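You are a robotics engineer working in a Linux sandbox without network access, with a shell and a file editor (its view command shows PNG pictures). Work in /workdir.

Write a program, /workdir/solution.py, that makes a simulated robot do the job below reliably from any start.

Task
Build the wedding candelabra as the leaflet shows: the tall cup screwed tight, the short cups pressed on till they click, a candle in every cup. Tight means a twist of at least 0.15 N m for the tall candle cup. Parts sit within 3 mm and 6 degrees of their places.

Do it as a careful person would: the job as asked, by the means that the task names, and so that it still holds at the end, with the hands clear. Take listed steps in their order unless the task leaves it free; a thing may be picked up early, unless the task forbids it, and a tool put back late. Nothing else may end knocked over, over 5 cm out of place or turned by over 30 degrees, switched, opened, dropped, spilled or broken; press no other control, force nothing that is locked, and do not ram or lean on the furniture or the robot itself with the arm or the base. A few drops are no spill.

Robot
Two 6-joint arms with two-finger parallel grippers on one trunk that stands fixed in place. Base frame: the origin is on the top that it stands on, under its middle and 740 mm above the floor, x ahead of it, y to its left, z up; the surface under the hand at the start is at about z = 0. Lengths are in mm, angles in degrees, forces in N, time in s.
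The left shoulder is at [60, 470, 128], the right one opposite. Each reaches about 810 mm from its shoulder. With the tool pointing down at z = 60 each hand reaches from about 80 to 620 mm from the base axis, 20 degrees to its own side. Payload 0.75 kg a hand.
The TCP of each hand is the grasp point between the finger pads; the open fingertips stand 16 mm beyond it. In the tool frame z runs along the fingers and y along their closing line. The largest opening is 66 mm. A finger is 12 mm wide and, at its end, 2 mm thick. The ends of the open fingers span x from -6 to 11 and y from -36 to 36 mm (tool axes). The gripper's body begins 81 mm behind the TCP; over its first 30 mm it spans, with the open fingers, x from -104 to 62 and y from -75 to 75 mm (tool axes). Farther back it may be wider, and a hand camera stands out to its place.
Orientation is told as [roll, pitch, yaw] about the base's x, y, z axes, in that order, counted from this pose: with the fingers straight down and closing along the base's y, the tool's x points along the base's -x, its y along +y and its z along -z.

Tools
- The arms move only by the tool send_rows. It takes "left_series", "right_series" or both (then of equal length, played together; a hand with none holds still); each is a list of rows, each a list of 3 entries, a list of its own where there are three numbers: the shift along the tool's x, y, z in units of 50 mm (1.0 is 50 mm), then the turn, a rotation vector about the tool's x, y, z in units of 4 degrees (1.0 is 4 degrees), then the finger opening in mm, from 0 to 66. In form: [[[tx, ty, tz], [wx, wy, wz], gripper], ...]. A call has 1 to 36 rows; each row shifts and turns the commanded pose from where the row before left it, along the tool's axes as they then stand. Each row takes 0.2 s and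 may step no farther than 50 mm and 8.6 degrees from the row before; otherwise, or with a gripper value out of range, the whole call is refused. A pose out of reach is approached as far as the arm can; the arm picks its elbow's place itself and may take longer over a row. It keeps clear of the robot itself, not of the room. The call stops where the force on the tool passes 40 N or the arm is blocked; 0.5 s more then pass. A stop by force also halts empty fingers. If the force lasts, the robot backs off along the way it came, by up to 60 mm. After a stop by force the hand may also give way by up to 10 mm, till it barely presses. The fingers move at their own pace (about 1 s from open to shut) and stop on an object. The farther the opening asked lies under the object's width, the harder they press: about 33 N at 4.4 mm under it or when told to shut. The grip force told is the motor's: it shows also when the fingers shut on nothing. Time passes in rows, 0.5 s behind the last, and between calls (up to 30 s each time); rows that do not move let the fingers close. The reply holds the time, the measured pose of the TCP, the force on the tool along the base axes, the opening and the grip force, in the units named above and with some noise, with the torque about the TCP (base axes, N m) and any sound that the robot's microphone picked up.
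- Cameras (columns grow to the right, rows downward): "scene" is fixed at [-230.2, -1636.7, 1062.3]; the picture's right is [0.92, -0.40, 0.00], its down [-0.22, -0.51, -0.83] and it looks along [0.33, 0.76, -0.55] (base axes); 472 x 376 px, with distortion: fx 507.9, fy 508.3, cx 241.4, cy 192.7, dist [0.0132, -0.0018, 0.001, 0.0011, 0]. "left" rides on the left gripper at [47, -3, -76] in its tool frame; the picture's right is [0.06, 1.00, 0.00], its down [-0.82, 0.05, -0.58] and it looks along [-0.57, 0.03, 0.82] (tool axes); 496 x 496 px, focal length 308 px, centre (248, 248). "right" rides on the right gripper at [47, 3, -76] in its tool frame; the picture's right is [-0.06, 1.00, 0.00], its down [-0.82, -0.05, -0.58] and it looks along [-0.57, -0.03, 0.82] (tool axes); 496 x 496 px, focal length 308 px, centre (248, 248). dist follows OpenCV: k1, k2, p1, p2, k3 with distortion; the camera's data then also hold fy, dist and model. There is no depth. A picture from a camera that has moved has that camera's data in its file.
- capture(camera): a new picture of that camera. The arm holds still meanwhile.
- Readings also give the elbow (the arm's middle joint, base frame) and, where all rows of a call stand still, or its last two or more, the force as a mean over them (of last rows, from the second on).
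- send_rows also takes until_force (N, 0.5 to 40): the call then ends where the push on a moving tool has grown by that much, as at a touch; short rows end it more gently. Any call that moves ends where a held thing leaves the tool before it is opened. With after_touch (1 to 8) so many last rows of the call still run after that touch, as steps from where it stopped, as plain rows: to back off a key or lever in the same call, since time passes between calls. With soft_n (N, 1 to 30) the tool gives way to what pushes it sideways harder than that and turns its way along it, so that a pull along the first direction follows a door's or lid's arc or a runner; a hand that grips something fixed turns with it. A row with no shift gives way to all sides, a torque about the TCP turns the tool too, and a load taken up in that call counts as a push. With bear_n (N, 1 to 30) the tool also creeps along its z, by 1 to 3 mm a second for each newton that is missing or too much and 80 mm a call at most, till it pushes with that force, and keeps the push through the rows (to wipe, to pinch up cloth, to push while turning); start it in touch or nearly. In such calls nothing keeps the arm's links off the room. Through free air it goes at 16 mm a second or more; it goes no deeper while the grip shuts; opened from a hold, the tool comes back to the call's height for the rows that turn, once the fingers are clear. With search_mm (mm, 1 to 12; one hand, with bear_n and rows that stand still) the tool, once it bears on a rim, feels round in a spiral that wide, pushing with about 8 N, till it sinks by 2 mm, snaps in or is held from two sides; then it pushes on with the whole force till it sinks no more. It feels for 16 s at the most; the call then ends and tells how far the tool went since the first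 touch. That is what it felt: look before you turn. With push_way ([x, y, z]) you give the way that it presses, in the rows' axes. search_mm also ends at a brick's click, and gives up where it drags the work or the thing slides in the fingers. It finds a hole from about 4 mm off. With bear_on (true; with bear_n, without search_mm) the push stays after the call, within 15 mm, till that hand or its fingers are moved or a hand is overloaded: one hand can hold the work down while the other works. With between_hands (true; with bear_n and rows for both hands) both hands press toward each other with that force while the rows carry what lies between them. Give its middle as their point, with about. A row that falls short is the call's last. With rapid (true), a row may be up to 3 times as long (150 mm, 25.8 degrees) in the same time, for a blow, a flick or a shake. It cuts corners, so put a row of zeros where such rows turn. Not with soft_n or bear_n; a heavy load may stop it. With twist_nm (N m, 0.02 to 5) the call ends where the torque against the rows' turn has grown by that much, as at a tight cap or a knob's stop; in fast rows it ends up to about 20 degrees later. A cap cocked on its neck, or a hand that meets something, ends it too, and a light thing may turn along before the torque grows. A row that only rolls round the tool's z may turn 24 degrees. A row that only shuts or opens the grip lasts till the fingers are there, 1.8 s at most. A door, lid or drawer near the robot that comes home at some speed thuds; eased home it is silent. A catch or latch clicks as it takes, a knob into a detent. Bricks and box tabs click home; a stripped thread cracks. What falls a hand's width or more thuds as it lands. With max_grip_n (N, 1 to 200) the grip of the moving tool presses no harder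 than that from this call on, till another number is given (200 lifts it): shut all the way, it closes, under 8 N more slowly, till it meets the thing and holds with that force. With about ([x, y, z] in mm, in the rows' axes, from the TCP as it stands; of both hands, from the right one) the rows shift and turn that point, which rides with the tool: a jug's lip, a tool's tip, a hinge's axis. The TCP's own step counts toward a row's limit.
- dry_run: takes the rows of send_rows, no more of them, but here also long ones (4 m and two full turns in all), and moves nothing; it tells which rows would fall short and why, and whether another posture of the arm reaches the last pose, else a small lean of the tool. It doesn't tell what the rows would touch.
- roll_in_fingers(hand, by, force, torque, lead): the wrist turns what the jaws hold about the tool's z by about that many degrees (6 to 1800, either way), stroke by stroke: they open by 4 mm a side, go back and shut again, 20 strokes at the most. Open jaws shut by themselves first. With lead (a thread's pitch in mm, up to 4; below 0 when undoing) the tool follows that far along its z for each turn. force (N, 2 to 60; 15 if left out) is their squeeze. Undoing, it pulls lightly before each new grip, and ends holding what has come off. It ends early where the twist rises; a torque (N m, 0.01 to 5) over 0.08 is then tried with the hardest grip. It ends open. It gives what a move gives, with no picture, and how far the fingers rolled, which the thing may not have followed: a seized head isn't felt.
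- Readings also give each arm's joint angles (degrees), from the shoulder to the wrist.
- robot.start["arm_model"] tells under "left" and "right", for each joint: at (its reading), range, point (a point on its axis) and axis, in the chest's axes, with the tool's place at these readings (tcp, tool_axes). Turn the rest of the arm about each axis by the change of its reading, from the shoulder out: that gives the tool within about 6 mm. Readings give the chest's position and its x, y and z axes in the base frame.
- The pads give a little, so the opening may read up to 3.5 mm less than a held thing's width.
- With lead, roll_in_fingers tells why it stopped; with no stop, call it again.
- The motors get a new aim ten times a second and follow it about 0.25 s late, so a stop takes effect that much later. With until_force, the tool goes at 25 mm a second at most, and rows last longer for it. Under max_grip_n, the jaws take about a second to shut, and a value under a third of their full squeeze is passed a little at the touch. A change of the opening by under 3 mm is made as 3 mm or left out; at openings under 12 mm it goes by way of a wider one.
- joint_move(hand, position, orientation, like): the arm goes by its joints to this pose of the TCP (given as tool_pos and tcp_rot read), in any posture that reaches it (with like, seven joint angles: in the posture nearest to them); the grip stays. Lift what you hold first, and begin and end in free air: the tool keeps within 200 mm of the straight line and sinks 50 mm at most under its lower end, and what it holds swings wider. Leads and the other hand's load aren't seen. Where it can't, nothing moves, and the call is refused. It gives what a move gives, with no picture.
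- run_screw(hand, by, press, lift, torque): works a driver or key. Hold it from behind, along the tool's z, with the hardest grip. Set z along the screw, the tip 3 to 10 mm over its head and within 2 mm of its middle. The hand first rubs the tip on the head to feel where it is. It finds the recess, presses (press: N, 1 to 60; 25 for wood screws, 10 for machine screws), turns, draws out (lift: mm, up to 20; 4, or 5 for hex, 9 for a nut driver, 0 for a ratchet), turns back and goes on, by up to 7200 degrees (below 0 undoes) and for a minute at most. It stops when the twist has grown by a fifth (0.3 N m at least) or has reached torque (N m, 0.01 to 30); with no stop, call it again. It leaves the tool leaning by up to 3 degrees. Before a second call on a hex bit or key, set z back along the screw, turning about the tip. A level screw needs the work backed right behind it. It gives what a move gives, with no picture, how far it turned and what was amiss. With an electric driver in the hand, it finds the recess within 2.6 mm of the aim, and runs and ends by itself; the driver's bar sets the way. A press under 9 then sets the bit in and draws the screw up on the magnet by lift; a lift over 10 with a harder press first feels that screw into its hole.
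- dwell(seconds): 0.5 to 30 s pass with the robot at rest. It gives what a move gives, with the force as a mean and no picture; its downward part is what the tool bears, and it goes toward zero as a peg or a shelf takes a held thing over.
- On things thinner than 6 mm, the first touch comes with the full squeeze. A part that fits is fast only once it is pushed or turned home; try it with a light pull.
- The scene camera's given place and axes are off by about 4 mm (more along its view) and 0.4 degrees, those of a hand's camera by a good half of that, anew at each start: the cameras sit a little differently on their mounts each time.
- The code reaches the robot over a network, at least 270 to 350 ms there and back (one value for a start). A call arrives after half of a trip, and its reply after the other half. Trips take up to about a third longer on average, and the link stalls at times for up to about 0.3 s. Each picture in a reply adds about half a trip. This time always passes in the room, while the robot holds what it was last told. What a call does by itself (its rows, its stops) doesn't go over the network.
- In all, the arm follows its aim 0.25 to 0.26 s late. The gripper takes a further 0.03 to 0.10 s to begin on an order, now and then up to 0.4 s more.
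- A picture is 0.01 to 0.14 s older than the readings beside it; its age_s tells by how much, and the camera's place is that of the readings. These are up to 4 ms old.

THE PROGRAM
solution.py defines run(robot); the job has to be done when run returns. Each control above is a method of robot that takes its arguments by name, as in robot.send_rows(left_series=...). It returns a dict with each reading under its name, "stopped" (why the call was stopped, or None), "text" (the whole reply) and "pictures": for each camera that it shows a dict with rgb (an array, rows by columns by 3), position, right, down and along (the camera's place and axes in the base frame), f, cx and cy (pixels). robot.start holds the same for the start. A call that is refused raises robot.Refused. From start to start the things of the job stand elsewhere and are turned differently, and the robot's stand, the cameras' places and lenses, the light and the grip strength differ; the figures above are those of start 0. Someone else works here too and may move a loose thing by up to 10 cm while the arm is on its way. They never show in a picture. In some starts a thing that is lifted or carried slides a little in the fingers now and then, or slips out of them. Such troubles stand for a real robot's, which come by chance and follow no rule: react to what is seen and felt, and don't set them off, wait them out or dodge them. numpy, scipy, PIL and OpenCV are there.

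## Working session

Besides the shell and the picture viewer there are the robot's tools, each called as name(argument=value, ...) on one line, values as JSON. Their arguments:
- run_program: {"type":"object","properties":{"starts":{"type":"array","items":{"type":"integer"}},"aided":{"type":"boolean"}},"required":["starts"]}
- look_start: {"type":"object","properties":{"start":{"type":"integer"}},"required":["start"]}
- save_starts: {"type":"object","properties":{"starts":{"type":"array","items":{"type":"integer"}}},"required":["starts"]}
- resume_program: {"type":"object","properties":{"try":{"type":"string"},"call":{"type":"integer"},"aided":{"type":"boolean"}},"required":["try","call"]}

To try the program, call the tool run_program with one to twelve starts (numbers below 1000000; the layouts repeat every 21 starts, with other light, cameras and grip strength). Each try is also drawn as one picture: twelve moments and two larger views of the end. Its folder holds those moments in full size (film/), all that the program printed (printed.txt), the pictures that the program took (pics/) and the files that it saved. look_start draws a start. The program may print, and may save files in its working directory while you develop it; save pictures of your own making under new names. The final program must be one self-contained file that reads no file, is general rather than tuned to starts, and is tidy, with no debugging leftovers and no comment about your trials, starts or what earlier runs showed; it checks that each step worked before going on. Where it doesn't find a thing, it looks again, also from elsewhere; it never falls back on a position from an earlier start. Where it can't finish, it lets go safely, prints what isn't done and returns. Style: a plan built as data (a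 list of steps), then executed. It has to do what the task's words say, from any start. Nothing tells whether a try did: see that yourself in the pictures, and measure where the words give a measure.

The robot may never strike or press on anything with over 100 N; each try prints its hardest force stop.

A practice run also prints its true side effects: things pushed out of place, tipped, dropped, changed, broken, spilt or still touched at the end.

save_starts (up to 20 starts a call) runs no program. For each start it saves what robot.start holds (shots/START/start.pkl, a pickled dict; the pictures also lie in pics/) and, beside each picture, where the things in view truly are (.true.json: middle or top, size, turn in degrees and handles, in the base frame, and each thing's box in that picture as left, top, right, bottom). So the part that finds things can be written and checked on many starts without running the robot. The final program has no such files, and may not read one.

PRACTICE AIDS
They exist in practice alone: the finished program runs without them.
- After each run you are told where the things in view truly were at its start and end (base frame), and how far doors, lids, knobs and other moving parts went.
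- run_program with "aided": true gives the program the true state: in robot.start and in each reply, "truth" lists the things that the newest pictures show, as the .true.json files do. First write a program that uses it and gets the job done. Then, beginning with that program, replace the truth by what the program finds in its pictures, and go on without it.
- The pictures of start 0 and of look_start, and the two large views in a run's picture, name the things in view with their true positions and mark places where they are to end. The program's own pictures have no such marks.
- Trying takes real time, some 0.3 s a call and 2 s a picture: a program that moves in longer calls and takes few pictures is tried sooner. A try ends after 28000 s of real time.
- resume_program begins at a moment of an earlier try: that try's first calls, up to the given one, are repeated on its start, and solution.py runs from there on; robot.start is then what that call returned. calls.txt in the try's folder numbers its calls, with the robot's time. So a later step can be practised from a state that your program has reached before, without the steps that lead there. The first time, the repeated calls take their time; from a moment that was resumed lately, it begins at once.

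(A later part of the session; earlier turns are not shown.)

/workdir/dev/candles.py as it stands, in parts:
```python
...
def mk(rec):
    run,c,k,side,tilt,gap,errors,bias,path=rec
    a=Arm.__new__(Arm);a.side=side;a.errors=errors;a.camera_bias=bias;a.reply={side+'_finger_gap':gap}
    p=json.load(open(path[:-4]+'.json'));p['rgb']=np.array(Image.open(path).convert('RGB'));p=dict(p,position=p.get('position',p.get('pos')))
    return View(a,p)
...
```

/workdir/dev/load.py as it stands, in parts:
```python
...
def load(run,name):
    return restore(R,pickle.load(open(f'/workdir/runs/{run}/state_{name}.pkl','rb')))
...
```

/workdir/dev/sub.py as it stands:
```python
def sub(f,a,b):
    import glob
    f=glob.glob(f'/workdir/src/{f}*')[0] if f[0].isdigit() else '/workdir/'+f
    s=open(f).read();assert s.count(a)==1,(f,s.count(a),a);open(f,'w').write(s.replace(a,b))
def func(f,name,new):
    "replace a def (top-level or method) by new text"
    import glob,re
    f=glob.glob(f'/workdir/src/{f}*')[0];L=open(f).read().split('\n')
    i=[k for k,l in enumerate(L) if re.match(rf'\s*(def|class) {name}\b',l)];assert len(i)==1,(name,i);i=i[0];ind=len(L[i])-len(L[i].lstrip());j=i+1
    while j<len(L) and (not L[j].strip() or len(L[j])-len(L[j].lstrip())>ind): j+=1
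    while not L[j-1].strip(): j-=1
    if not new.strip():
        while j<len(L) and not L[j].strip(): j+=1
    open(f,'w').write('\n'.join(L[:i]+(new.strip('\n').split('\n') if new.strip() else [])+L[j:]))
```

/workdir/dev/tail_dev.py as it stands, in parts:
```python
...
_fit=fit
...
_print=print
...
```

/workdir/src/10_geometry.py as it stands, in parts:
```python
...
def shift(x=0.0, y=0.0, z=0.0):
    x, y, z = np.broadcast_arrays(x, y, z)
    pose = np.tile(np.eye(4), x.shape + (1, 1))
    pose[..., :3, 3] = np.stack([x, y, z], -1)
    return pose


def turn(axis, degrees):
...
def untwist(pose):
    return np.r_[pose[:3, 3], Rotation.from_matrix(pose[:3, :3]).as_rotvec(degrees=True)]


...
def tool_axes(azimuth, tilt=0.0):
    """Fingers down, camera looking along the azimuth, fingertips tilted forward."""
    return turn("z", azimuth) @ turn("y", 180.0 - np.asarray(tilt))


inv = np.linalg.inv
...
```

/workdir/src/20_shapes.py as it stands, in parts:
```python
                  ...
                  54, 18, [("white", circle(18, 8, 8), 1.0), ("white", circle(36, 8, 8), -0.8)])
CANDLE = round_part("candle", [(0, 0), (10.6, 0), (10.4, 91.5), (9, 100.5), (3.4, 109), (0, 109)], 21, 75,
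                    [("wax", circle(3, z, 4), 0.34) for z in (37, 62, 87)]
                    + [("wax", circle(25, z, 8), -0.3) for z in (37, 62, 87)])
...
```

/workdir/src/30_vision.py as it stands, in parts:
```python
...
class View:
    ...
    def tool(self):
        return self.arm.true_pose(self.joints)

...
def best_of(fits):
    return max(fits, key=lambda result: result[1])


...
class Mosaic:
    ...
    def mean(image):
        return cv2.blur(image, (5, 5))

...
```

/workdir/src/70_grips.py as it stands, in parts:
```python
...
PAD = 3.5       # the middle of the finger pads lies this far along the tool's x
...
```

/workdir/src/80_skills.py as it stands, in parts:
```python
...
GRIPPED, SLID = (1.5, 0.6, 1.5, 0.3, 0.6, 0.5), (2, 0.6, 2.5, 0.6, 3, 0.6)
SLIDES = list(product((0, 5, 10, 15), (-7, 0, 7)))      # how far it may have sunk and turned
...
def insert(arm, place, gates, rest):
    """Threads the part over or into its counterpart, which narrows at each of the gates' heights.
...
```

```bash
cd /workdir && python3 - <<'EOF'
import sys;sys.path.insert(0,'dev')
from sub import *
sub('20','[(0, 0), (10.6, 0), (10.4, 91.5), (9, 100.5), (3.4, 109), (0, 109)], 21, 75,','[(0, 0), (9.4, 0), (10.56, 2.5), (10.56, 76), (9.1, 99), (3.25, 108.8), (0, 108.8)], 21, 75,')
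EOF
cd dev && cat > c4.py <<'EOF'
from candles import *
from load import _print,_fit
o=pickle.load(open('/workdir/dev/candles.pkl','rb'))
seqs=[]
for rec in o:
    if rec[2]==0: seqs.append([])
    if rec[2]<4: seqs[-1].append(rec)
out=[]
for seq in seqs:
    tilt=seq[0][4]
    if tilt not in(15,22,30,38,45): continue
    nominal=inv(shift(z=75)@tool_axes(0,tilt)@shift(-PAD));held=nominal;row=[]
    for rec in seq:
        v=mk(rec)
        refit=lambda p,s:_fit(CANDLE,p,[v],s,pivot=inv(p)@v.tool)
        pose,q=refit(v.tool@held,GRIPPED)
        slides=[refit(shift(z=-sunk)@v.tool@turn('y',t)@held,SLID) for sunk,t in SLIDES]
        other,r=refit(best_of(slides)[0],SLID)
        d=inv(pose)@other
        if r>q+.08: row.append((rec[1],'q %.2f %.2f'%(q,r),d[:3,3],round(untwist(d)[4],1)));pose=other
        held=inv(v.tool)@pose
    d=inv(nominal)@held;out.append((tilt,*d[:3,3],untwist(d)[4]))
    if row or abs(d[0,3])>2.5: _print(seq[0][0],seq[0][3],tilt,d[:3,3],'%.1f'%untwist(d)[4],row)
out=np.array(out)
for t in(15,22,30,38,45): _print(t,(out[:,0]==t).sum(),out[out[:,0]==t,1:].mean(0),out[out[:,0]==t,1:].std(0))
EOF
time python3 c4.py
```

```text
034_start35 left 30.0 [ -0.1  -0.0 -14.5] 0.2 [(1310, 'q 0.63 0.90', array([  0.1,   0.1, -14.5]), np.float64(0.2))]
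034_start35 left 45.0 [ 3.7  0.2 -2.7] -2.8 [(1486, 'q 0.85 0.95', array([ 1.6,  0.2, -0.1]), np.float64(-1.8)), (1490, 'q 0.82 0.92', array([1.1, 0.2, 0.0]), np.float64(-0.8))]
034_start36 right 15.0 [1.4 0.6 2.9] 0.3 [(954, 'q 0.78 0.96', array([-0.5,  0.3,  1.2]), np.float64(0.9))]
034_start36 right 45.0 [ 3.3 -2.1 -2.2] -2.5 [(1095, 'q 0.86 0.98', array([ 2.0, -0.4, -0.2]), np.float64(-2.5))]
034_start37 right 45.0 [ 2.6 -1.2  5.6] -3.0 [(966, 'q 0.58 0.88', array([ 2.4, -0.5,  5.9]), np.float64(-3.2))]
034_start38 right 30.0 [2.4 0.2 9.4] -0.2 [(324, 'q 0.54 0.95', array([-0.3,  0.2,  8.9]), np.float64(0.2))]
034_start38 left 15.0 [-0.2 -0.4  2.7] 1.0 [(1092, 'q 0.64 0.80', array([-0.6, -0.3,  0.8]), np.float64(1.0))]
034_start39 right 15.0 [ -4.0  -1.1 -36.8] 1.2 [(1039, 'q 0.50 0.61', array([ -2.7,  -0.3, -15.9]), np.float64(4.2)), (1043, 'q 0.47 0.93', array([  3.0,   0.0, -22.2]), np.float64(-3.3))]
034_start39 right 38.0 [ 2.9 -0.6  2.1] -0.7 []
034_start39 right 30.0 [-0.4 -0.5  2.0] 0.4 [(1261, 'q 0.75 0.83', array([ 2.9, -0.5,  0.0]), np.float64(-1.5))]
034_start40 right 30.0 [ 0.7  1.2 -1.1] -0.2 [(1022, 'q 0.84 0.96', array([ 0.0,  0.2, -0.1]), np.float64(0.2))]
034_start42 right 15.0 [ 2.7 -0.9 -0.2] -0.2 []
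034_start42 right 15.0 [0.8 0.7 0.9] 0.5 [(1012, 'q 0.78 0.95', array([-0.4,  0.2,  0.8]), np.float64(0.8))]
034_start42 right 15.0 [1.8 0.9 0.5] 0.3 [(1056, 'q 0.79 0.91', array([-0.4,  0.3,  0.9]), np.float64(1.0))]
034_start43 right 30.0 [-1.0  0.2  2.4] 0.2 [(1110, 'q 0.57 0.78', array([1.8, 0.5, 0.8]), np.float64(-1.4))]
034_start45 right 45.0 [ 2.7 -1.8  0.8] -0.3 []
034_start46 right 30.0 [ 2.0  1.1 -7.2] -2.2 [(913, 'q 0.64 0.90', array([ 1.7,  0.3, -5.5]), np.float64(-1.3))]
034_start46 right 45.0 [0.4 1.8 0.3] -1.2 [(1009, 'q 0.55 0.66', array([ 0.2,  0.3, -0.1]), np.float64(-0.4))]
034_start46 right 30.0 [0.6 0.2 2.2] -0.1 [(1091, 'q 0.80 0.93', array([-1.3,  0.2,  2.5]), np.float64(0.8))]
034_start47 right 45.0 [ 2.3 -2.1 -5.1] -1.5 [(1067, 'q 0.67 1.00', array([ 1.5, -0.5, -5.8]), np.float64(-1.4))]
035_start49 right 22.0 [1.0 0.9 2.1] 0.8 [(875, 'q 0.79 0.96', array([-0.5,  0.3,  0.9]), np.float64(1.1))]
035_start50 right 38.0 [0.8 2.3 4.8] 0.5 [(1067, 'q 0.69 1.00', array([-0.5,  0.4,  2.1]), np.float64(0.5))]
035_start52 left 45.0 [5.4 2.6 1.1] -4.5 [(1258, 'q 0.56 0.85', array([ 2.7,  0.7, -1.3]), np.float64(-0.9)), (1264, 'q 0.86 1.00', array([ 2.6,  0.3, -0.0]), np.float64(-3.3))]
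035_start54 right 38.0 [3.2 0.4 1.0] -1.4 []
035_start54 right 45.0 [3.8 0.1 0.8] -1.0 []
035_start57 right 45.0 [ 1.6 -1.3 -2.4] 1.4 [(1180, 'q 0.79 0.88', array([-0.8,  0.1,  0.3]), np.float64(1.5))]
035_start59 right 30.0 [ 1.5 -0.9 -0.5] -0.4 [(1085, 'q 0.84 0.95', array([-0.3, -0.1,  0.7]), np.float64(0.3))]
15 11 [ 0.1  0.1 -2.6  0.5] [ 1.7  0.7 10.9  0.4]
22 11 [ 0.4 -0.3  0.2 -0.0] [0.9 0.7 1.3 0.5]
30 83 [0.2 0.1 0.7 0.0] [1.0 0.8 2.5 0.5]
38 23 [ 0.7  0.4  1.0 -0.1] [1.0 0.9 1.6 0.7]
45 21 [ 1.9 -0.1  0.5 -0.8] [1.3 1.3 2.1 1.3]
real	1m56.699s
user	1m55.141s
sys	0m0.704s
```

```bash
cd /workdir && awk '/^STEP 16/{f=1} f' runs/035_start59/log.txt | grep -n -v "^#[0-9]* [lr] n" | cut -c1-210 | head -70; awk '/^STEP 16/{f=1} f' runs/035_start59/log.txt | grep -B14 -A8 "sticks 10" | cut -c1-150
```

```text
1:STEP 16 near candle clock 1899.0
2:>> take candle left [430.5  -1.1   8.0] [-52.0 601.3  85.5 -38.0  45.0   0.0] -> [-68.6 639.2 210.2   1.6  45.0  -0.0] cost 3.4
7:#1198 look ('ner candle', [430.0, -4.0, 63.0], -85.0, 0) ('drip dish', [374.0, -36.0, 118.0], 96.0, 0) ('ner candle', [373.0, -38.0, 189.0], -102.0, 0)
8:   fit71 candle q0.48 d [-2.0  0.4 -0.0 -0.0  0.0  0.0] at [428.5  -0.8   8.0] lean 0.0 yaw -0.0
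23:>> sight_seat 
24:#1213 held candle moved [-0.5 -0.1  0.5 -0.3 -0.0  0.7]  q 0.87 0.90
26:#1215 held candle moved [-0.6  0.1  0.3 -0.0  0.0  0.1]  q 0.76 0.83
28:#1217 held candle moved [-0.2 -0.1  0.2 -0.0 -0.1  0.1]  q 0.81 0.75
30:#1219 held candle moved [ 1.8 -0.3 -1.5 -0.4 -3.9  0.3]  q 0.71 0.86
31:   fit72 short cup q0.86 d [-0.3 -0.7 -0.2  0.0 -0.0  0.0] at [ 292.1 -123.6  115.8] lean 0.0 yaw 3.1
32:>> insert candle [ 292.1 -123.6  132.5] held [53.0  1.4 55.7 -1.3 41.0  0.3]
253:!! near candle: the candle does not go in
254:>> back_off 
258:>> sight_seat 
259:#1443 held candle moved [ 6.0  0.3  6.6  0.7  8.4 -0.7] SLID q 0.68 0.78
261:#1445 held candle moved [ 1.1 -0.0  0.3  0.0  0.2 -0.1]  q 0.75 0.69
263:#1447 held candle moved [-0.4  0.0 -0.6  0.1  0.1 -0.2]  q 0.76 0.74
265:#1449 held candle moved [ 0.1 -0.0  0.1 -0.0  0.1  0.0]  q 0.78 0.78
266:   fit73 short cup q0.87 d [-0.1 -0.6 -0.7  0.0 -0.0  0.0] at [ 292.3 -123.4  115.3] lean 0.0 yaw 3.1
267:>> insert candle [ 292.3 -123.4  132.0] held [67.8  0.0 53.4 -0.2 49.8 -0.2]
338:!! near candle: the candle sticks 10 mm above its place
339:>> back_off 
343:>> put_aside 
344:>> set_down 
346:#1524 held candle moved [ 7.0  0.0  6.8  0.1 12.6 -0.2] SLID q 0.40 0.85
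355:>> let_go candle at [ 196.0 -152.0    0.0] off [-1.8  8.7 -8.2]
359:!! near candle: the left arm finds no clear way
360:>> back_off 
366:#1541 look ('drip dish', [293.0, -125.0, 118.0], -120.0, 0) ('candle cup', [293.0, -125.0, 136.0], 51.0, 0) ('rose ring', [377.0, -122.0, 43.0], -88.0, 0)
368:#1543 look ('drip dish', [293.0, -125.0, 118.0], -120.0, 0) ('candle cup', [293.0, -125.0, 136.0], 51.0, 0) ('ner candle', [382.0, -207.0, 189.0], -152.0, 0)
369:   fit74 plinth q0.48 d [-0.1  0.7  0.0 -0.0 -0.0 -0.4] at [ 376.4 -116.9   -0.0] lean 0.0 yaw 2.1
370:   fit75 plinth q0.46 d [ 2.3  2.4  0.0 -0.0  0.0  1.7] at [ 376.2 -116.9    0.0] lean 0.0 yaw 1.7
371:   fit76 crosspiece q0.77 d [ 0.1 -0.2  0.0  0.0  0.0 -0.0] at [ 377.2 -117.7   89.2] lean 0.0 yaw 2.7
372:>> take candle right [ 196.0 -152.0    0.0] [ 66.9 348.9  76.8   3.1  30.0  -0.0] -> [ 56.3 421.7 209.4   6.4  30.0   0.0] cost 0.0
375:#1546 look ('ner candle', [192.0, -131.0, 55.0], -59.0, 0) ('drip dish', [293.0, -125.0, 118.0], -120.0, 0) ('candle cup', [293.0, -125.0, 136.0], 51.0, 0)
376:   fit77 candle q0.10 d [ 0.3  4.1  0.0 -0.0 -0.0  0.0] at [ 199.9 -150.9    0.0] lean 0.0 yaw -70.0
377:!! near candle: the candle is not where it was
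378:>> back_off 
382:#1550 look ('drip dish', [293.0, -125.0, 118.0], -120.0, 0) ('candle cup', [293.0, -125.0, 136.0], 51.0, 0) ('rose ring', [377.0, -122.0, 43.0], -88.0, 0)
384:#1552 look ('drip dish', [293.0, -125.0, 118.0], -120.0, 0) ('candle cup', [293.0, -125.0, 136.0], 51.0, 0) ('ner candle', [382.0, -207.0, 189.0], -152.0, 0)
385:   fit78 plinth q0.52 d [-0.2 -0.0  0.0 -0.0 -0.0  0.1] at [ 376.2 -116.9   -0.0] lean 0.0 yaw 2.2
386:   fit79 plinth q0.50 d [ 2.3  1.6  0.0 -0.0 -0.0  3.8] at [ 376.1 -117.0    0.0] lean 0.0 yaw 1.8
387:   fit80 crosspiece q0.76 d [ 0.1 -0.1  0.0 -0.0 -0.0 -0.0] at [ 377.2 -117.9   89.2] lean 0.0 yaw 2.8
389:#1554 look ('ner candle', [192.0, -131.0, 55.0], -59.0, 0) ('drip dish', [293.0, -125.0, 118.0], -120.0, 0) ('candle cup', [293.0, -125.0, 136.0], 51.0, 0)
391:#1556 look ('ner candle', [192.0, -131.0, 55.0], -59.0, 0) ('drip dish', [293.0, -125.0, 118.0], -120.0, 0) ('candle cup', [293.0, -125.0, 136.0], 51.0, 0)
393:#1558 look ('ner candle', [192.0, -131.0, 55.0], -59.0, 0) ('drip dish', [293.0, -125.0, 118.0], -120.0, 0) ('candle cup', [293.0, -125.0, 136.0], 51.0, 0)
395:#1560 look ('ner candle', [192.0, -131.0, 55.0], -59.0, 0) ('drip dish', [293.0, -125.0, 118.0], -120.0, 0) ('candle cup', [293.0, -125.0, 136.0], 51.0, 0)
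397:#1562 look ('ner candle', [192.0, -131.0, 55.0], -59.0, 0) ('drip dish', [293.0, -125.0, 118.0], -120.0, 0) ('candle cup', [293.0, -125.0, 136.0], 51.0, 0)
398:   identify candle  -> candle q0.63 [ 192.1 -128.6] lean 0
399:   fit81 candle q0.62 d [ 0.0  0.0 -0.0  0.0  0.0  0.0] at [ 192.1 -128.6    8.0] lean 0.0 yaw 0.0
400:   identify candle  -> candle q0.81 [ 192.1 -128.6] lean 0
401:   fit82 candle q0.81 d [ 0.0 -0.0 -0.0  0.0  0.0  0.0] at [ 192.1 -128.6   -0.0] lean 0.0 yaw 0.0
402:   identify candle lying -> candle q0.46 [127.7   5.8] lean 104
403:>> take candle right [ 192.1 -128.6   -0.0] [ 68.8 369.0  76.7  -8.8  30.0  -0.0] -> [ 56.2 421.4 209.4  -3.4  30.0  -0.0] cost 0.2
406:#1565 look ('ner candle', [192.0, -131.0, 55.0], -59.0, 0) ('drip dish', [293.0, -125.0, 118.0], -120.0, 0) ('candle cup', [293.0, -125.0, 136.0], 51.0, 0)
407:   fit83 candle q0.75 d [-0.1 -0.6 -0.0 -0.0 -0.0  0.0] at [ 192.0 -129.2   -0.0] lean 0.0 yaw 0.0
420:>> sight_seat 
421:#1578 held candle moved [-0.9 -0.1  1.4  0.5 -0.7 -0.8]  q 0.92 0.91
423:#1580 held candle moved [-0.1 -0.1  0.3  0.1  0.0 -0.1]  q 0.79 0.83
425:#1582 held candle moved [ 1.1  0.4 -1.4  0.0 -0.4 -0.0]  q 0.88 0.92
427:#1584 held candle moved [ 0.2  0.0 -0.2  0.1 -0.6 -0.1]  q 0.81 0.85
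428:   fit84 short cup q0.93 d [-0.4 -0.4  0.0  0.0  0.0 -0.0] at [ 291.9 -122.5  116.0] lean 0.0 yaw 2.8
429:>> insert candle [ 291.9 -122.5  132.7] held [39.6 -1.4 66.1  1.2 28.5 -0.0]
449:>> let_go candle at [ 291.9 -122.5  132.7] off [1.6 2.3 0.2]
453:>> confirm 
454:#1607 look ('drip dish', [293.0, -124.0, 118.0], -120.0, 0) ('candle cup', [293.0, -125.0, 136.0], 51.0, 0) ('ner candle', [292.0, -125.0, 189.0], -66.0, 0)
455:   fit85 candle q0.82 d [ 0.0  0.6  0.8  0.0  0.0 -0.0] at [ 291.4 -122.1  133.5] lean 0.0 yaw 52.8
456:== state 16 at call 1607
#1506 l n1 at [ 290.7 -125.6  142.7] miss [1.4 0.1 3.7] F [9.3 0.4 7.6] S5.9 gap 17.8   
#1507 l n1 at [ 291.6 -121.0  148.5] miss [-2.5  0.1 -0.2] F [-2.5 -0.4 -2.4] S-2.0 gap 17.8   
#1508 l n1 at [ 292.3 -123.7  150.5] miss [ 0.3 -0.2  1.8] F [-4.9 -0.3 -2.2] S-1.6 gap 17.8   
#1509 l n1 at [ 292.4 -125.4  151.3] miss [ 1.9 -0.7  2.6] F [-4.5 -0.5 -0.9] S-0.3 gap 17.8   
#1510 l n1 at [ 292.8 -126.2  152.1] miss [ 2.8 -0.6  3.4] F [ 2.9 -0.0  2.1] S1.4 gap 17.8   
#1511 l n1 at [ 292.3 -126.1  144.2] miss [ 0.1 -1.0 -3.9] F [-7.7  0.0 -2.2] S-0.8 gap 17.8   
#1512 l n1 at [ 292.5 -128.2  142.3] miss [ 2.1 -1.6 -1.8] F [4.0 0.5 7.8] S6.9 gap 17.8   
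#1513 l n1 at [ 291.4 -125.6  142.6] miss [ 1.7 -1.7 -5.7] F [6.1 1.9 3.4] S2.8 gap 17.8   
#1514 l n1 at [ 291.3 -125.4  142.7] miss [ 1.4 -1.7 -5.5] F [-2.7 -1.9  0.9] S1.4 gap 17.8   
#1515 l n1 at [ 291.8 -125.0  142.7] miss [ 1.3 -1.0 -5.5] F [ 0.8 -1.3  3.8] S4.0 gap 17.8   
#1516 l n1 at [ 291.6 -124.3  143.0] miss [ 0.5 -1.0 -5.3] F [-2.3  0.0  2.8] S3.6 gap 17.8   
#1517 l n1 at [ 292.6 -125.8  142.7] miss [ 2.3 -2.9  3.7] F [9.0 0.3 6.9] S5.2 gap 17.8   
#1518 l n1 at [ 293.0 -126.2  142.6] miss [ 2.8 -2.8  5.6] F [ 7.5 -1.3  6.4] S5.1 gap 17.8   
#1519 l n1 at [ 293.6 -127.5  142.1] miss [ 4.3 -2.6  7.2] F [ 3.2 -0.3  9.5] S9.2 gap 17.8   
!! near candle: the candle sticks 10 mm above its place
>> back_off 
#1520 r n1 at [ 342.9 -577.9  280.2] miss [ 2.2 -0.8  0.1] F [-2.1 -0.0 -1.7] S-0.5 gap 30.1   
#1521 l n1 at [ 293.5 -127.3  142.1] miss [ 4.1 -2.6  7.2] F [ 0.6 -0.7  7.9] S8.1 gap 17.8   
#1522 l n1 at [ 292.0 -127.6  143.2] miss [-0.3 -1.5 -0.5] F [-3.4  0.4 -3.6] S-2.9 gap 17.8   
>> put_aside 
>> set_down 
#1523 l n24 at [ 197.0 -152.2   35.1] miss [0.3 1.0 0.1] F [ 2.2 -0.3  2.4] S2.2 gap 17.8   
#1524 held candle moved [ 7.0  0.0  6.8  0.1 12.6 -0.2] SLID q 0.40 0.85
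```

```bash
cd /workdir && sed -n 1,143p src/10_geometry.py
```

```text
"""Builds the wedding candelabra as its leaflet shows.

Each arm first calibrates itself against the plinth and the drip dishes. The parts are then found in the hand
cameras' pictures and measured by fitting their known shapes to the edges seen: on the table, in the fingers,
and in their places. Lengths are in mm, angles in degrees (joint angles in radians), poses are 4x4 matrices.
"""
from contextlib import suppress
from dataclasses import dataclass
from itertools import product
from typing import Callable

import cv2
import numpy as np
from scipy import ndimage
from scipy.spatial.transform import Rotation


class Trouble(Exception):
    """A step did not work; the message says what was seen or felt."""


# ---------------------------------------------------------------- poses and kinematics

def shift(x=0.0, y=0.0, z=0.0):
    x, y, z = np.broadcast_arrays(x, y, z)
    pose = np.tile(np.eye(4), x.shape + (1, 1))
    pose[..., :3, 3] = np.stack([x, y, z], -1)
    return pose


def turn(axis, degrees):
    angle = np.radians(degrees)
    i, j = {"x": (1, 2), "y": (2, 0), "z": (0, 1)}[axis]
    pose = np.tile(np.eye(4), np.shape(angle) + (1, 1))
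    pose[..., i, i] = pose[..., j, j] = np.cos(angle)
    pose[..., j, i] = np.sin(angle)
    pose[..., i, j] = -np.sin(angle)
    return pose


def twist(values):
    """The pose given by a shift (three numbers) and a rotation vector (three more)."""
    pose = shift(*values[:3])
    pose[:3, :3] = Rotation.from_rotvec(values[3:], degrees=True).as_matrix()
    return pose


def untwist(pose):
    return np.r_[pose[:3, 3], Rotation.from_matrix(pose[:3, :3]).as_rotvec(degrees=True)]


def apply(pose, points):
    return np.asarray(points, float) @ pose[:3, :3].T + pose[:3, 3]


def norm(vectors):
    return np.linalg.norm(vectors, axis=-1)


def wrap(degrees, period=360.0):
    return (degrees + period / 2) % period - period / 2


def yaw_of(pose):
    return np.degrees(np.arctan2(pose[1, 0], pose[0, 0]))


def lean_of(pose):
    return np.degrees(np.arccos(np.clip(pose[2, 2], -1, 1)))


def squared(pose, like):
    """The pose on the table under a square thing, turned by quarters to be as like the other as it can."""
    return shift(*pose[:2, 3]) @ turn("z", yaw_of(like) + wrap(yaw_of(pose) - yaw_of(like), 90))


def tool_axes(azimuth, tilt=0.0):
    """Fingers down, camera looking along the azimuth, fingertips tilted forward."""
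    return turn("z", azimuth) @ turn("y", 180.0 - np.asarray(tilt))


inv = np.linalg.inv
SHOULDER = {"right": np.array([60.0, -470.0, 128.0]), "left": np.array([60.0, 470.0, 128.0])}
UPPER_ARM, ELBOW_OFFSET, FOREARM, HAND = 300.0, 60.0, 300.0, 199.7
JOINT_MIN = np.radians([-150, -55, 32, -110, 16, -150])
JOINT_MAX = np.radians([150, 72, 165, 110, 121, 150])


def forward(side, joints):
    q = np.moveaxis(np.degrees(joints), -1, 0)
    return (shift(*SHOULDER[side]) @ turn("z", q[0]) @ turn("y", q[1]) @ shift(ELBOW_OFFSET, 0, UPPER_ARM)
            @ turn("y", q[2]) @ shift(z=FOREARM) @ turn("z", q[3]) @ turn("y", q[4]) @ turn("z", q[5])
            @ shift(z=HAND))


def inverse(side, pose):
    """Joint angles with the elbow up; for a pose out of reach, those of the stretched arm."""
    wrist = pose[..., :3, 3] - HAND * pose[..., :3, 2] - SHOULDER[side]
    upper, skew = np.hypot(UPPER_ARM, ELBOW_OFFSET), np.arctan2(ELBOW_OFFSET, UPPER_ARM)
    bend = np.arccos(np.clip((norm(wrist) ** 2 - upper ** 2 - FOREARM ** 2) / (2 * upper * FOREARM), -1, 1))
    waist = np.arctan2(wrist[..., 1], wrist[..., 0])
    shoulder = (np.arctan2(norm(wrist[..., :2]), wrist[..., 2]) - skew
                - np.arctan2(FOREARM * np.sin(bend), upper + FOREARM * np.cos(bend)))
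    m = turn("y", -np.degrees(shoulder + bend + skew)) @ turn("z", -np.degrees(waist)) @ pose
    return np.stack([waist, shoulder, bend + skew, np.arctan2(m[..., 1, 2], m[..., 0, 2]),
                     np.arccos(np.clip(m[..., 2, 2], -1, 1)), np.arctan2(m[..., 2, 1], -m[..., 2, 0])], -1)


def polar(side, pose):
    """Azimuth, radius and height of a tool pose about the shoulder; its yaw from that azimuth, its tilt and roll."""
    x, y = pose[:2, 3] - SHOULDER[side][:2]
    azimuth = np.degrees(np.arctan2(y, x))
    yaw, pitch, roll = Rotation.from_matrix((pose @ tool_axes(0))[:3, :3]).as_euler("ZYX", degrees=True)
    return np.array([azimuth, np.hypot(x, y), pose[2, 3], wrap(yaw - azimuth), -pitch, -roll])


def from_polar(side, values):
    azimuth, radius, z, yaw, tilt, roll = np.moveaxis(np.array(values, float), -1, 0)
    return (shift(*SHOULDER[side][:2]) @ turn("z", azimuth) @ shift(radius, 0, z) @ tool_axes(yaw, tilt)
            @ turn("x", roll))


def sweep(side, start, end, stride, eased=False):
    """Poses from one set of polar values to another, at most a stride (and a quarter as many degrees) apart."""
    change = end - start
    length = norm([np.radians(change[0]) * max(start[1], end[1]), change[1], change[2]])
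    angle = norm([change[0] + change[3], change[4], change[5]])
    count = int(max(length, 4 * angle) / stride * (1.57 if eased else 1)) + 1
    shares = np.arange(1, count + 1) / count
    return from_polar(side, start + np.outer((1 - np.cos(np.pi * shares)) / 2 if eased else shares, change))


def least_squares(residuals, start, spread, noise, rounds=4, expected=None):
    """Robust Gauss-Newton; each unknown is held to its expected value by its spread."""
    x = np.array(start, float)
    expected = np.zeros(len(x)) if expected is None else expected
    for _ in range(rounds):
        r = residuals(x)
        jacobian = np.array([residuals(x + step) - r for step in 1e-3 * np.eye(len(x))]).T / 1e-3
        weight = 0.1 / (noise ** 2 + r ** 2)
        normal = jacobian.T @ (jacobian * weight[:, None]) + np.diag(spread ** -2.0)
        x -= np.linalg.solve(normal, jacobian.T @ (weight * r) + (x - expected) / spread ** 2)
    return x
```

```bash
cd /workdir; awk '/^STEP 9/{f=1} f' runs/035_start48/log.txt | grep -A42 -m1 ">> press_home" | cut -c1-140
```

```text
>> press_home 
#737 r n6 at [ 366.9 -137.1  206.1] miss [-1.3  0.6  9.4] F [2.1 0.3 2.7] S2.0 gap 39.9   
#738 r n1 at [ 366.1 -137.1  203.5] miss [-1.8  1.2  6.9] F [ 3.3 -0.4  1.8] S0.9 gap 25.9   
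#739 r n1 at [ 366.7 -136.2  192.3] miss [-0.8  1.3  0.1] F [-2.0 -0.0  0.4] S0.6 gap 25.9   
#740 r n1 at [ 367.2 -135.8  188.7] miss [-0.2  1.2  1.0] F [0.7 0.2 3.0] S2.5 gap 25.9   
#741 r n1 at [ 367.6 -135.3  183.6] miss [0.5 1.2 0.4] F [1.6 1.0 2.1] S1.6 gap 25.9   
#742 r n1 at [ 367.0 -135.7  178.0] miss [-0.2  1.4 -0.7] F [1.5 0.3 1.8] S1.3 gap 25.9   
#743 r n1 at [ 367.8 -136.9  177.7] miss [-0.6  0.0 -1.0] F [-0.2  0.5 -0.2] S-0.2 gap 25.9   
#744 r n1 at [ 368.5 -135.8  177.8] miss [ 0.8  0.3 -0.9] F [-0.4 -0.9  0.6] S0.3 gap 25.9   
#745 r n1 at [ 367.9 -136.7  177.9] miss [-0.4  0.1 -0.8] F [-1.2  0.3 -0.9] S-0.4 gap 25.9   
#746 r n1 at [ 369.0 -136.6  175.8] miss [ 0.5 -0.7  0.1] F [ 2.5 -0.8  2.3] S1.7 gap 25.9   
#747 r n1 at [ 368.9 -137.2  173.1] miss [-0.0 -1.0  0.4] F [0.6 1.0 2.4] S1.9 gap 25.9   
#748 r n1 at [ 369.3 -137.0  171.8] miss [ 0.4 -1.1  2.1] F [ 1.5 -0.3  7.9] S7.2 gap 25.9   
#749 r n1 at [ 369.3 -136.9  171.7] miss [ 0.5 -1.1  2.0] F [-2.4  0.8  8.7] S8.4 gap 25.9   
#750 r n1 at [ 369.3 -136.9  171.7] miss [ 0.5 -1.1  2.0] F [-1.8  0.9  9.2] S9.0 gap 25.9   
#751 r n1 at [ 369.3 -136.9  171.6] miss [ 0.5 -1.1  1.9] F [-3.9 -0.6 10.6] S10.7 gap 25.9   
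#752 r n1 at [ 367.4 -134.8  169.5] miss [ 0.8  1.8 -0.2] F [-3.6  0.9  9.2] S9.7 gap 26.2   
#753 r n1 at [ 367.5 -134.6  169.5] miss [ 1.0  1.8 -0.2] F [ 0.5  1.5 15.4] S14.7 gap 26.2   
#754 r n1 at [ 367.6 -134.3  169.1] miss [ 1.3  1.9 -0.6] F [ 1.6  1.2 19.9] S19.0 gap 26.2   
#755 r n1 at [ 367.5 -134.1  169.1] miss [ 1.4  2.1 -0.5] F [-1.5  1.4 16.8] S17.0 gap 25.9   
#756 r n1 at [ 367.2 -134.5  169.0] miss [ 0.9  2.1 -0.6] F [-4.0  1.5 16.7] S17.2 gap 26.2   
#757 r n1 at [ 367.1 -134.7  168.8] miss [ 0.6  2.0 -0.9] F [ 0.8  1.2 22.0] S21.2 gap 26.2   
#758 r n1 at [ 367.0 -134.7  168.8] miss [ 0.5  2.1 -0.9] F [-1.0  2.0 25.9] S25.3 gap 26.2   
#759 r n1 at [ 367.0 -134.7  168.7] miss [ 0.6  2.1 -0.9] F [-3.5  1.5 24.3] S24.3 gap 26.2   
#760 r n1 at [ 367.1 -134.6  168.7] miss [ 0.7  2.1 -0.9] F [-1.2  1.5 29.0] S28.1 gap 26.2   
#761 r n1 at [ 367.2 -134.4  168.7] miss [ 0.9  2.2 -1.0] F [-1.4  1.4 29.9] S29.3 gap 26.2   
#762 r n1 at [ 367.1 -134.4  168.6] miss [ 0.9  2.2 -1.0] F [-1.0  1.0 32.8] S32.2 gap 26.2   
#763 r n1 at [ 367.5 -134.5  169.1] miss [ 1.1  1.9 -0.6] F [ 1.9 -0.4  6.2] S5.5 gap 25.9   
#764 r n8 at [ 368.0 -134.7  199.7] miss [ 0.2 -0.5 -4.4] F [-0.4  0.7 -2.5] S-2.1 gap 25.9   
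!! left short cup: the short cup does not click
>> back_off 
#765 r n7 at [ 368.1 -135.5  228.3] miss [-0.6 -0.6 -1.7] F [-6.7 -0.4 -3.7] S-1.8 gap 25.9   
#766 l n1 at [357.7 525.3 280.4] miss [ 1.7  0.4 -1.9] F [-1.4 -0.9 -2.7] S-1.5 gap 66.1   
#767 r n11 at [ 312.4 -307.9  273.8] miss [-1.3 -1.2 -1.5] F [4.0 0.0 2.3] S0.4 gap 25.9   
#768 look ('drip dish', [361.0, -314.0, 119.0], -2.0, 0) ('drip dish', [277.0, -226.0, 118.0], 59.0, 0) ('ble plinth', [361.0, -229.0, 58.0]
#769 r n9 at [ 272.4 -255.6  274.0] miss [ 0.4  0.2 -1.4] F [-2.3 -0.8 -2.8] S-1.2 gap 25.9   
#770 look ('drip dish', [277.0, -226.0, 118.0], 59.0, 0) ('ble plinth', [361.0, -229.0, 58.0], -91.0, 0) ('candle cup', [361.0, -229.0, 135.
#771 r n6 at [ 240.2 -324.8  257.3] miss [-0.3 -0.8 -0.2] F [2.7 1.1 3.1] S0.9 gap 25.9   
#772 look ('drip dish', [277.0, -226.0, 118.0], 59.0, 0) ('drip dish', [361.0, -314.0, 119.0], -2.0, 0) ('ble plinth', [361.0, -229.0, 58.0]
   fit49 plinth q0.47 d [-0.1  0.4 -0.0 -0.0 -0.0  0.2] at [ 361.6 -224.8   -0.0] lean 0.0 yaw -1.0
   fit50 plinth q0.47 d [ 1.4  0.3 -0.0 -0.0 -0.0 -0.9] at [ 361.5 -224.8   -0.0] lean 0.0 yaw -0.9
   fit51 crosspiece q0.73 d [ 0.0 -0.2  0.0  0.0 -0.0 -0.2] at [ 362.9 -225.0   89.4] lean 0.0 yaw -1.0
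>> confirm 
```

```bash
cd /workdir && grep -c "does not click" runs/0{29,34,35}_start*/log.txt | grep -v ":0"; cat dev/clicks.py; python3 dev/clicks.py 034 035 | cut -c1-170 | head -50
```

```text
runs/029_start12/log.txt:1
runs/035_start48/log.txt:3
import sys,re,glob,numpy as np
for pat in sys.argv[1:]:
  for d in sorted(glob.glob(f'/workdir/runs/{pat}_start*')):
    try: L=open(d+'/log.txt').read().split('\n')
    except: continue
    out=[];ph=''
    for i,l in enumerate(L):
        if l.startswith('>>'): ph=l.split()[1]
        if 'heard' in l and 'snap' in l:
            S=[float(re.search(r' S(-?[\d.]+)',x).group(1)) for x in L[i-3:i] if ' S' in x and re.search(r' S(-?[\d.]+)',x)]
            out.append(f'{ph[:3]}:{max(S):.0f}')
    if out: print(d.split('/')[-1],*out,end=' | ')
034_start35 pre:16 pre:18 pre:17 pre:17 | 034_start36 pre:19 pre:20 pre:20 pre:20 | 034_start37 pre:17 pre:17 pre:17 pre:16 | 034_start38 pre:17 pre:21 pre:19 pre:14 | 03
```

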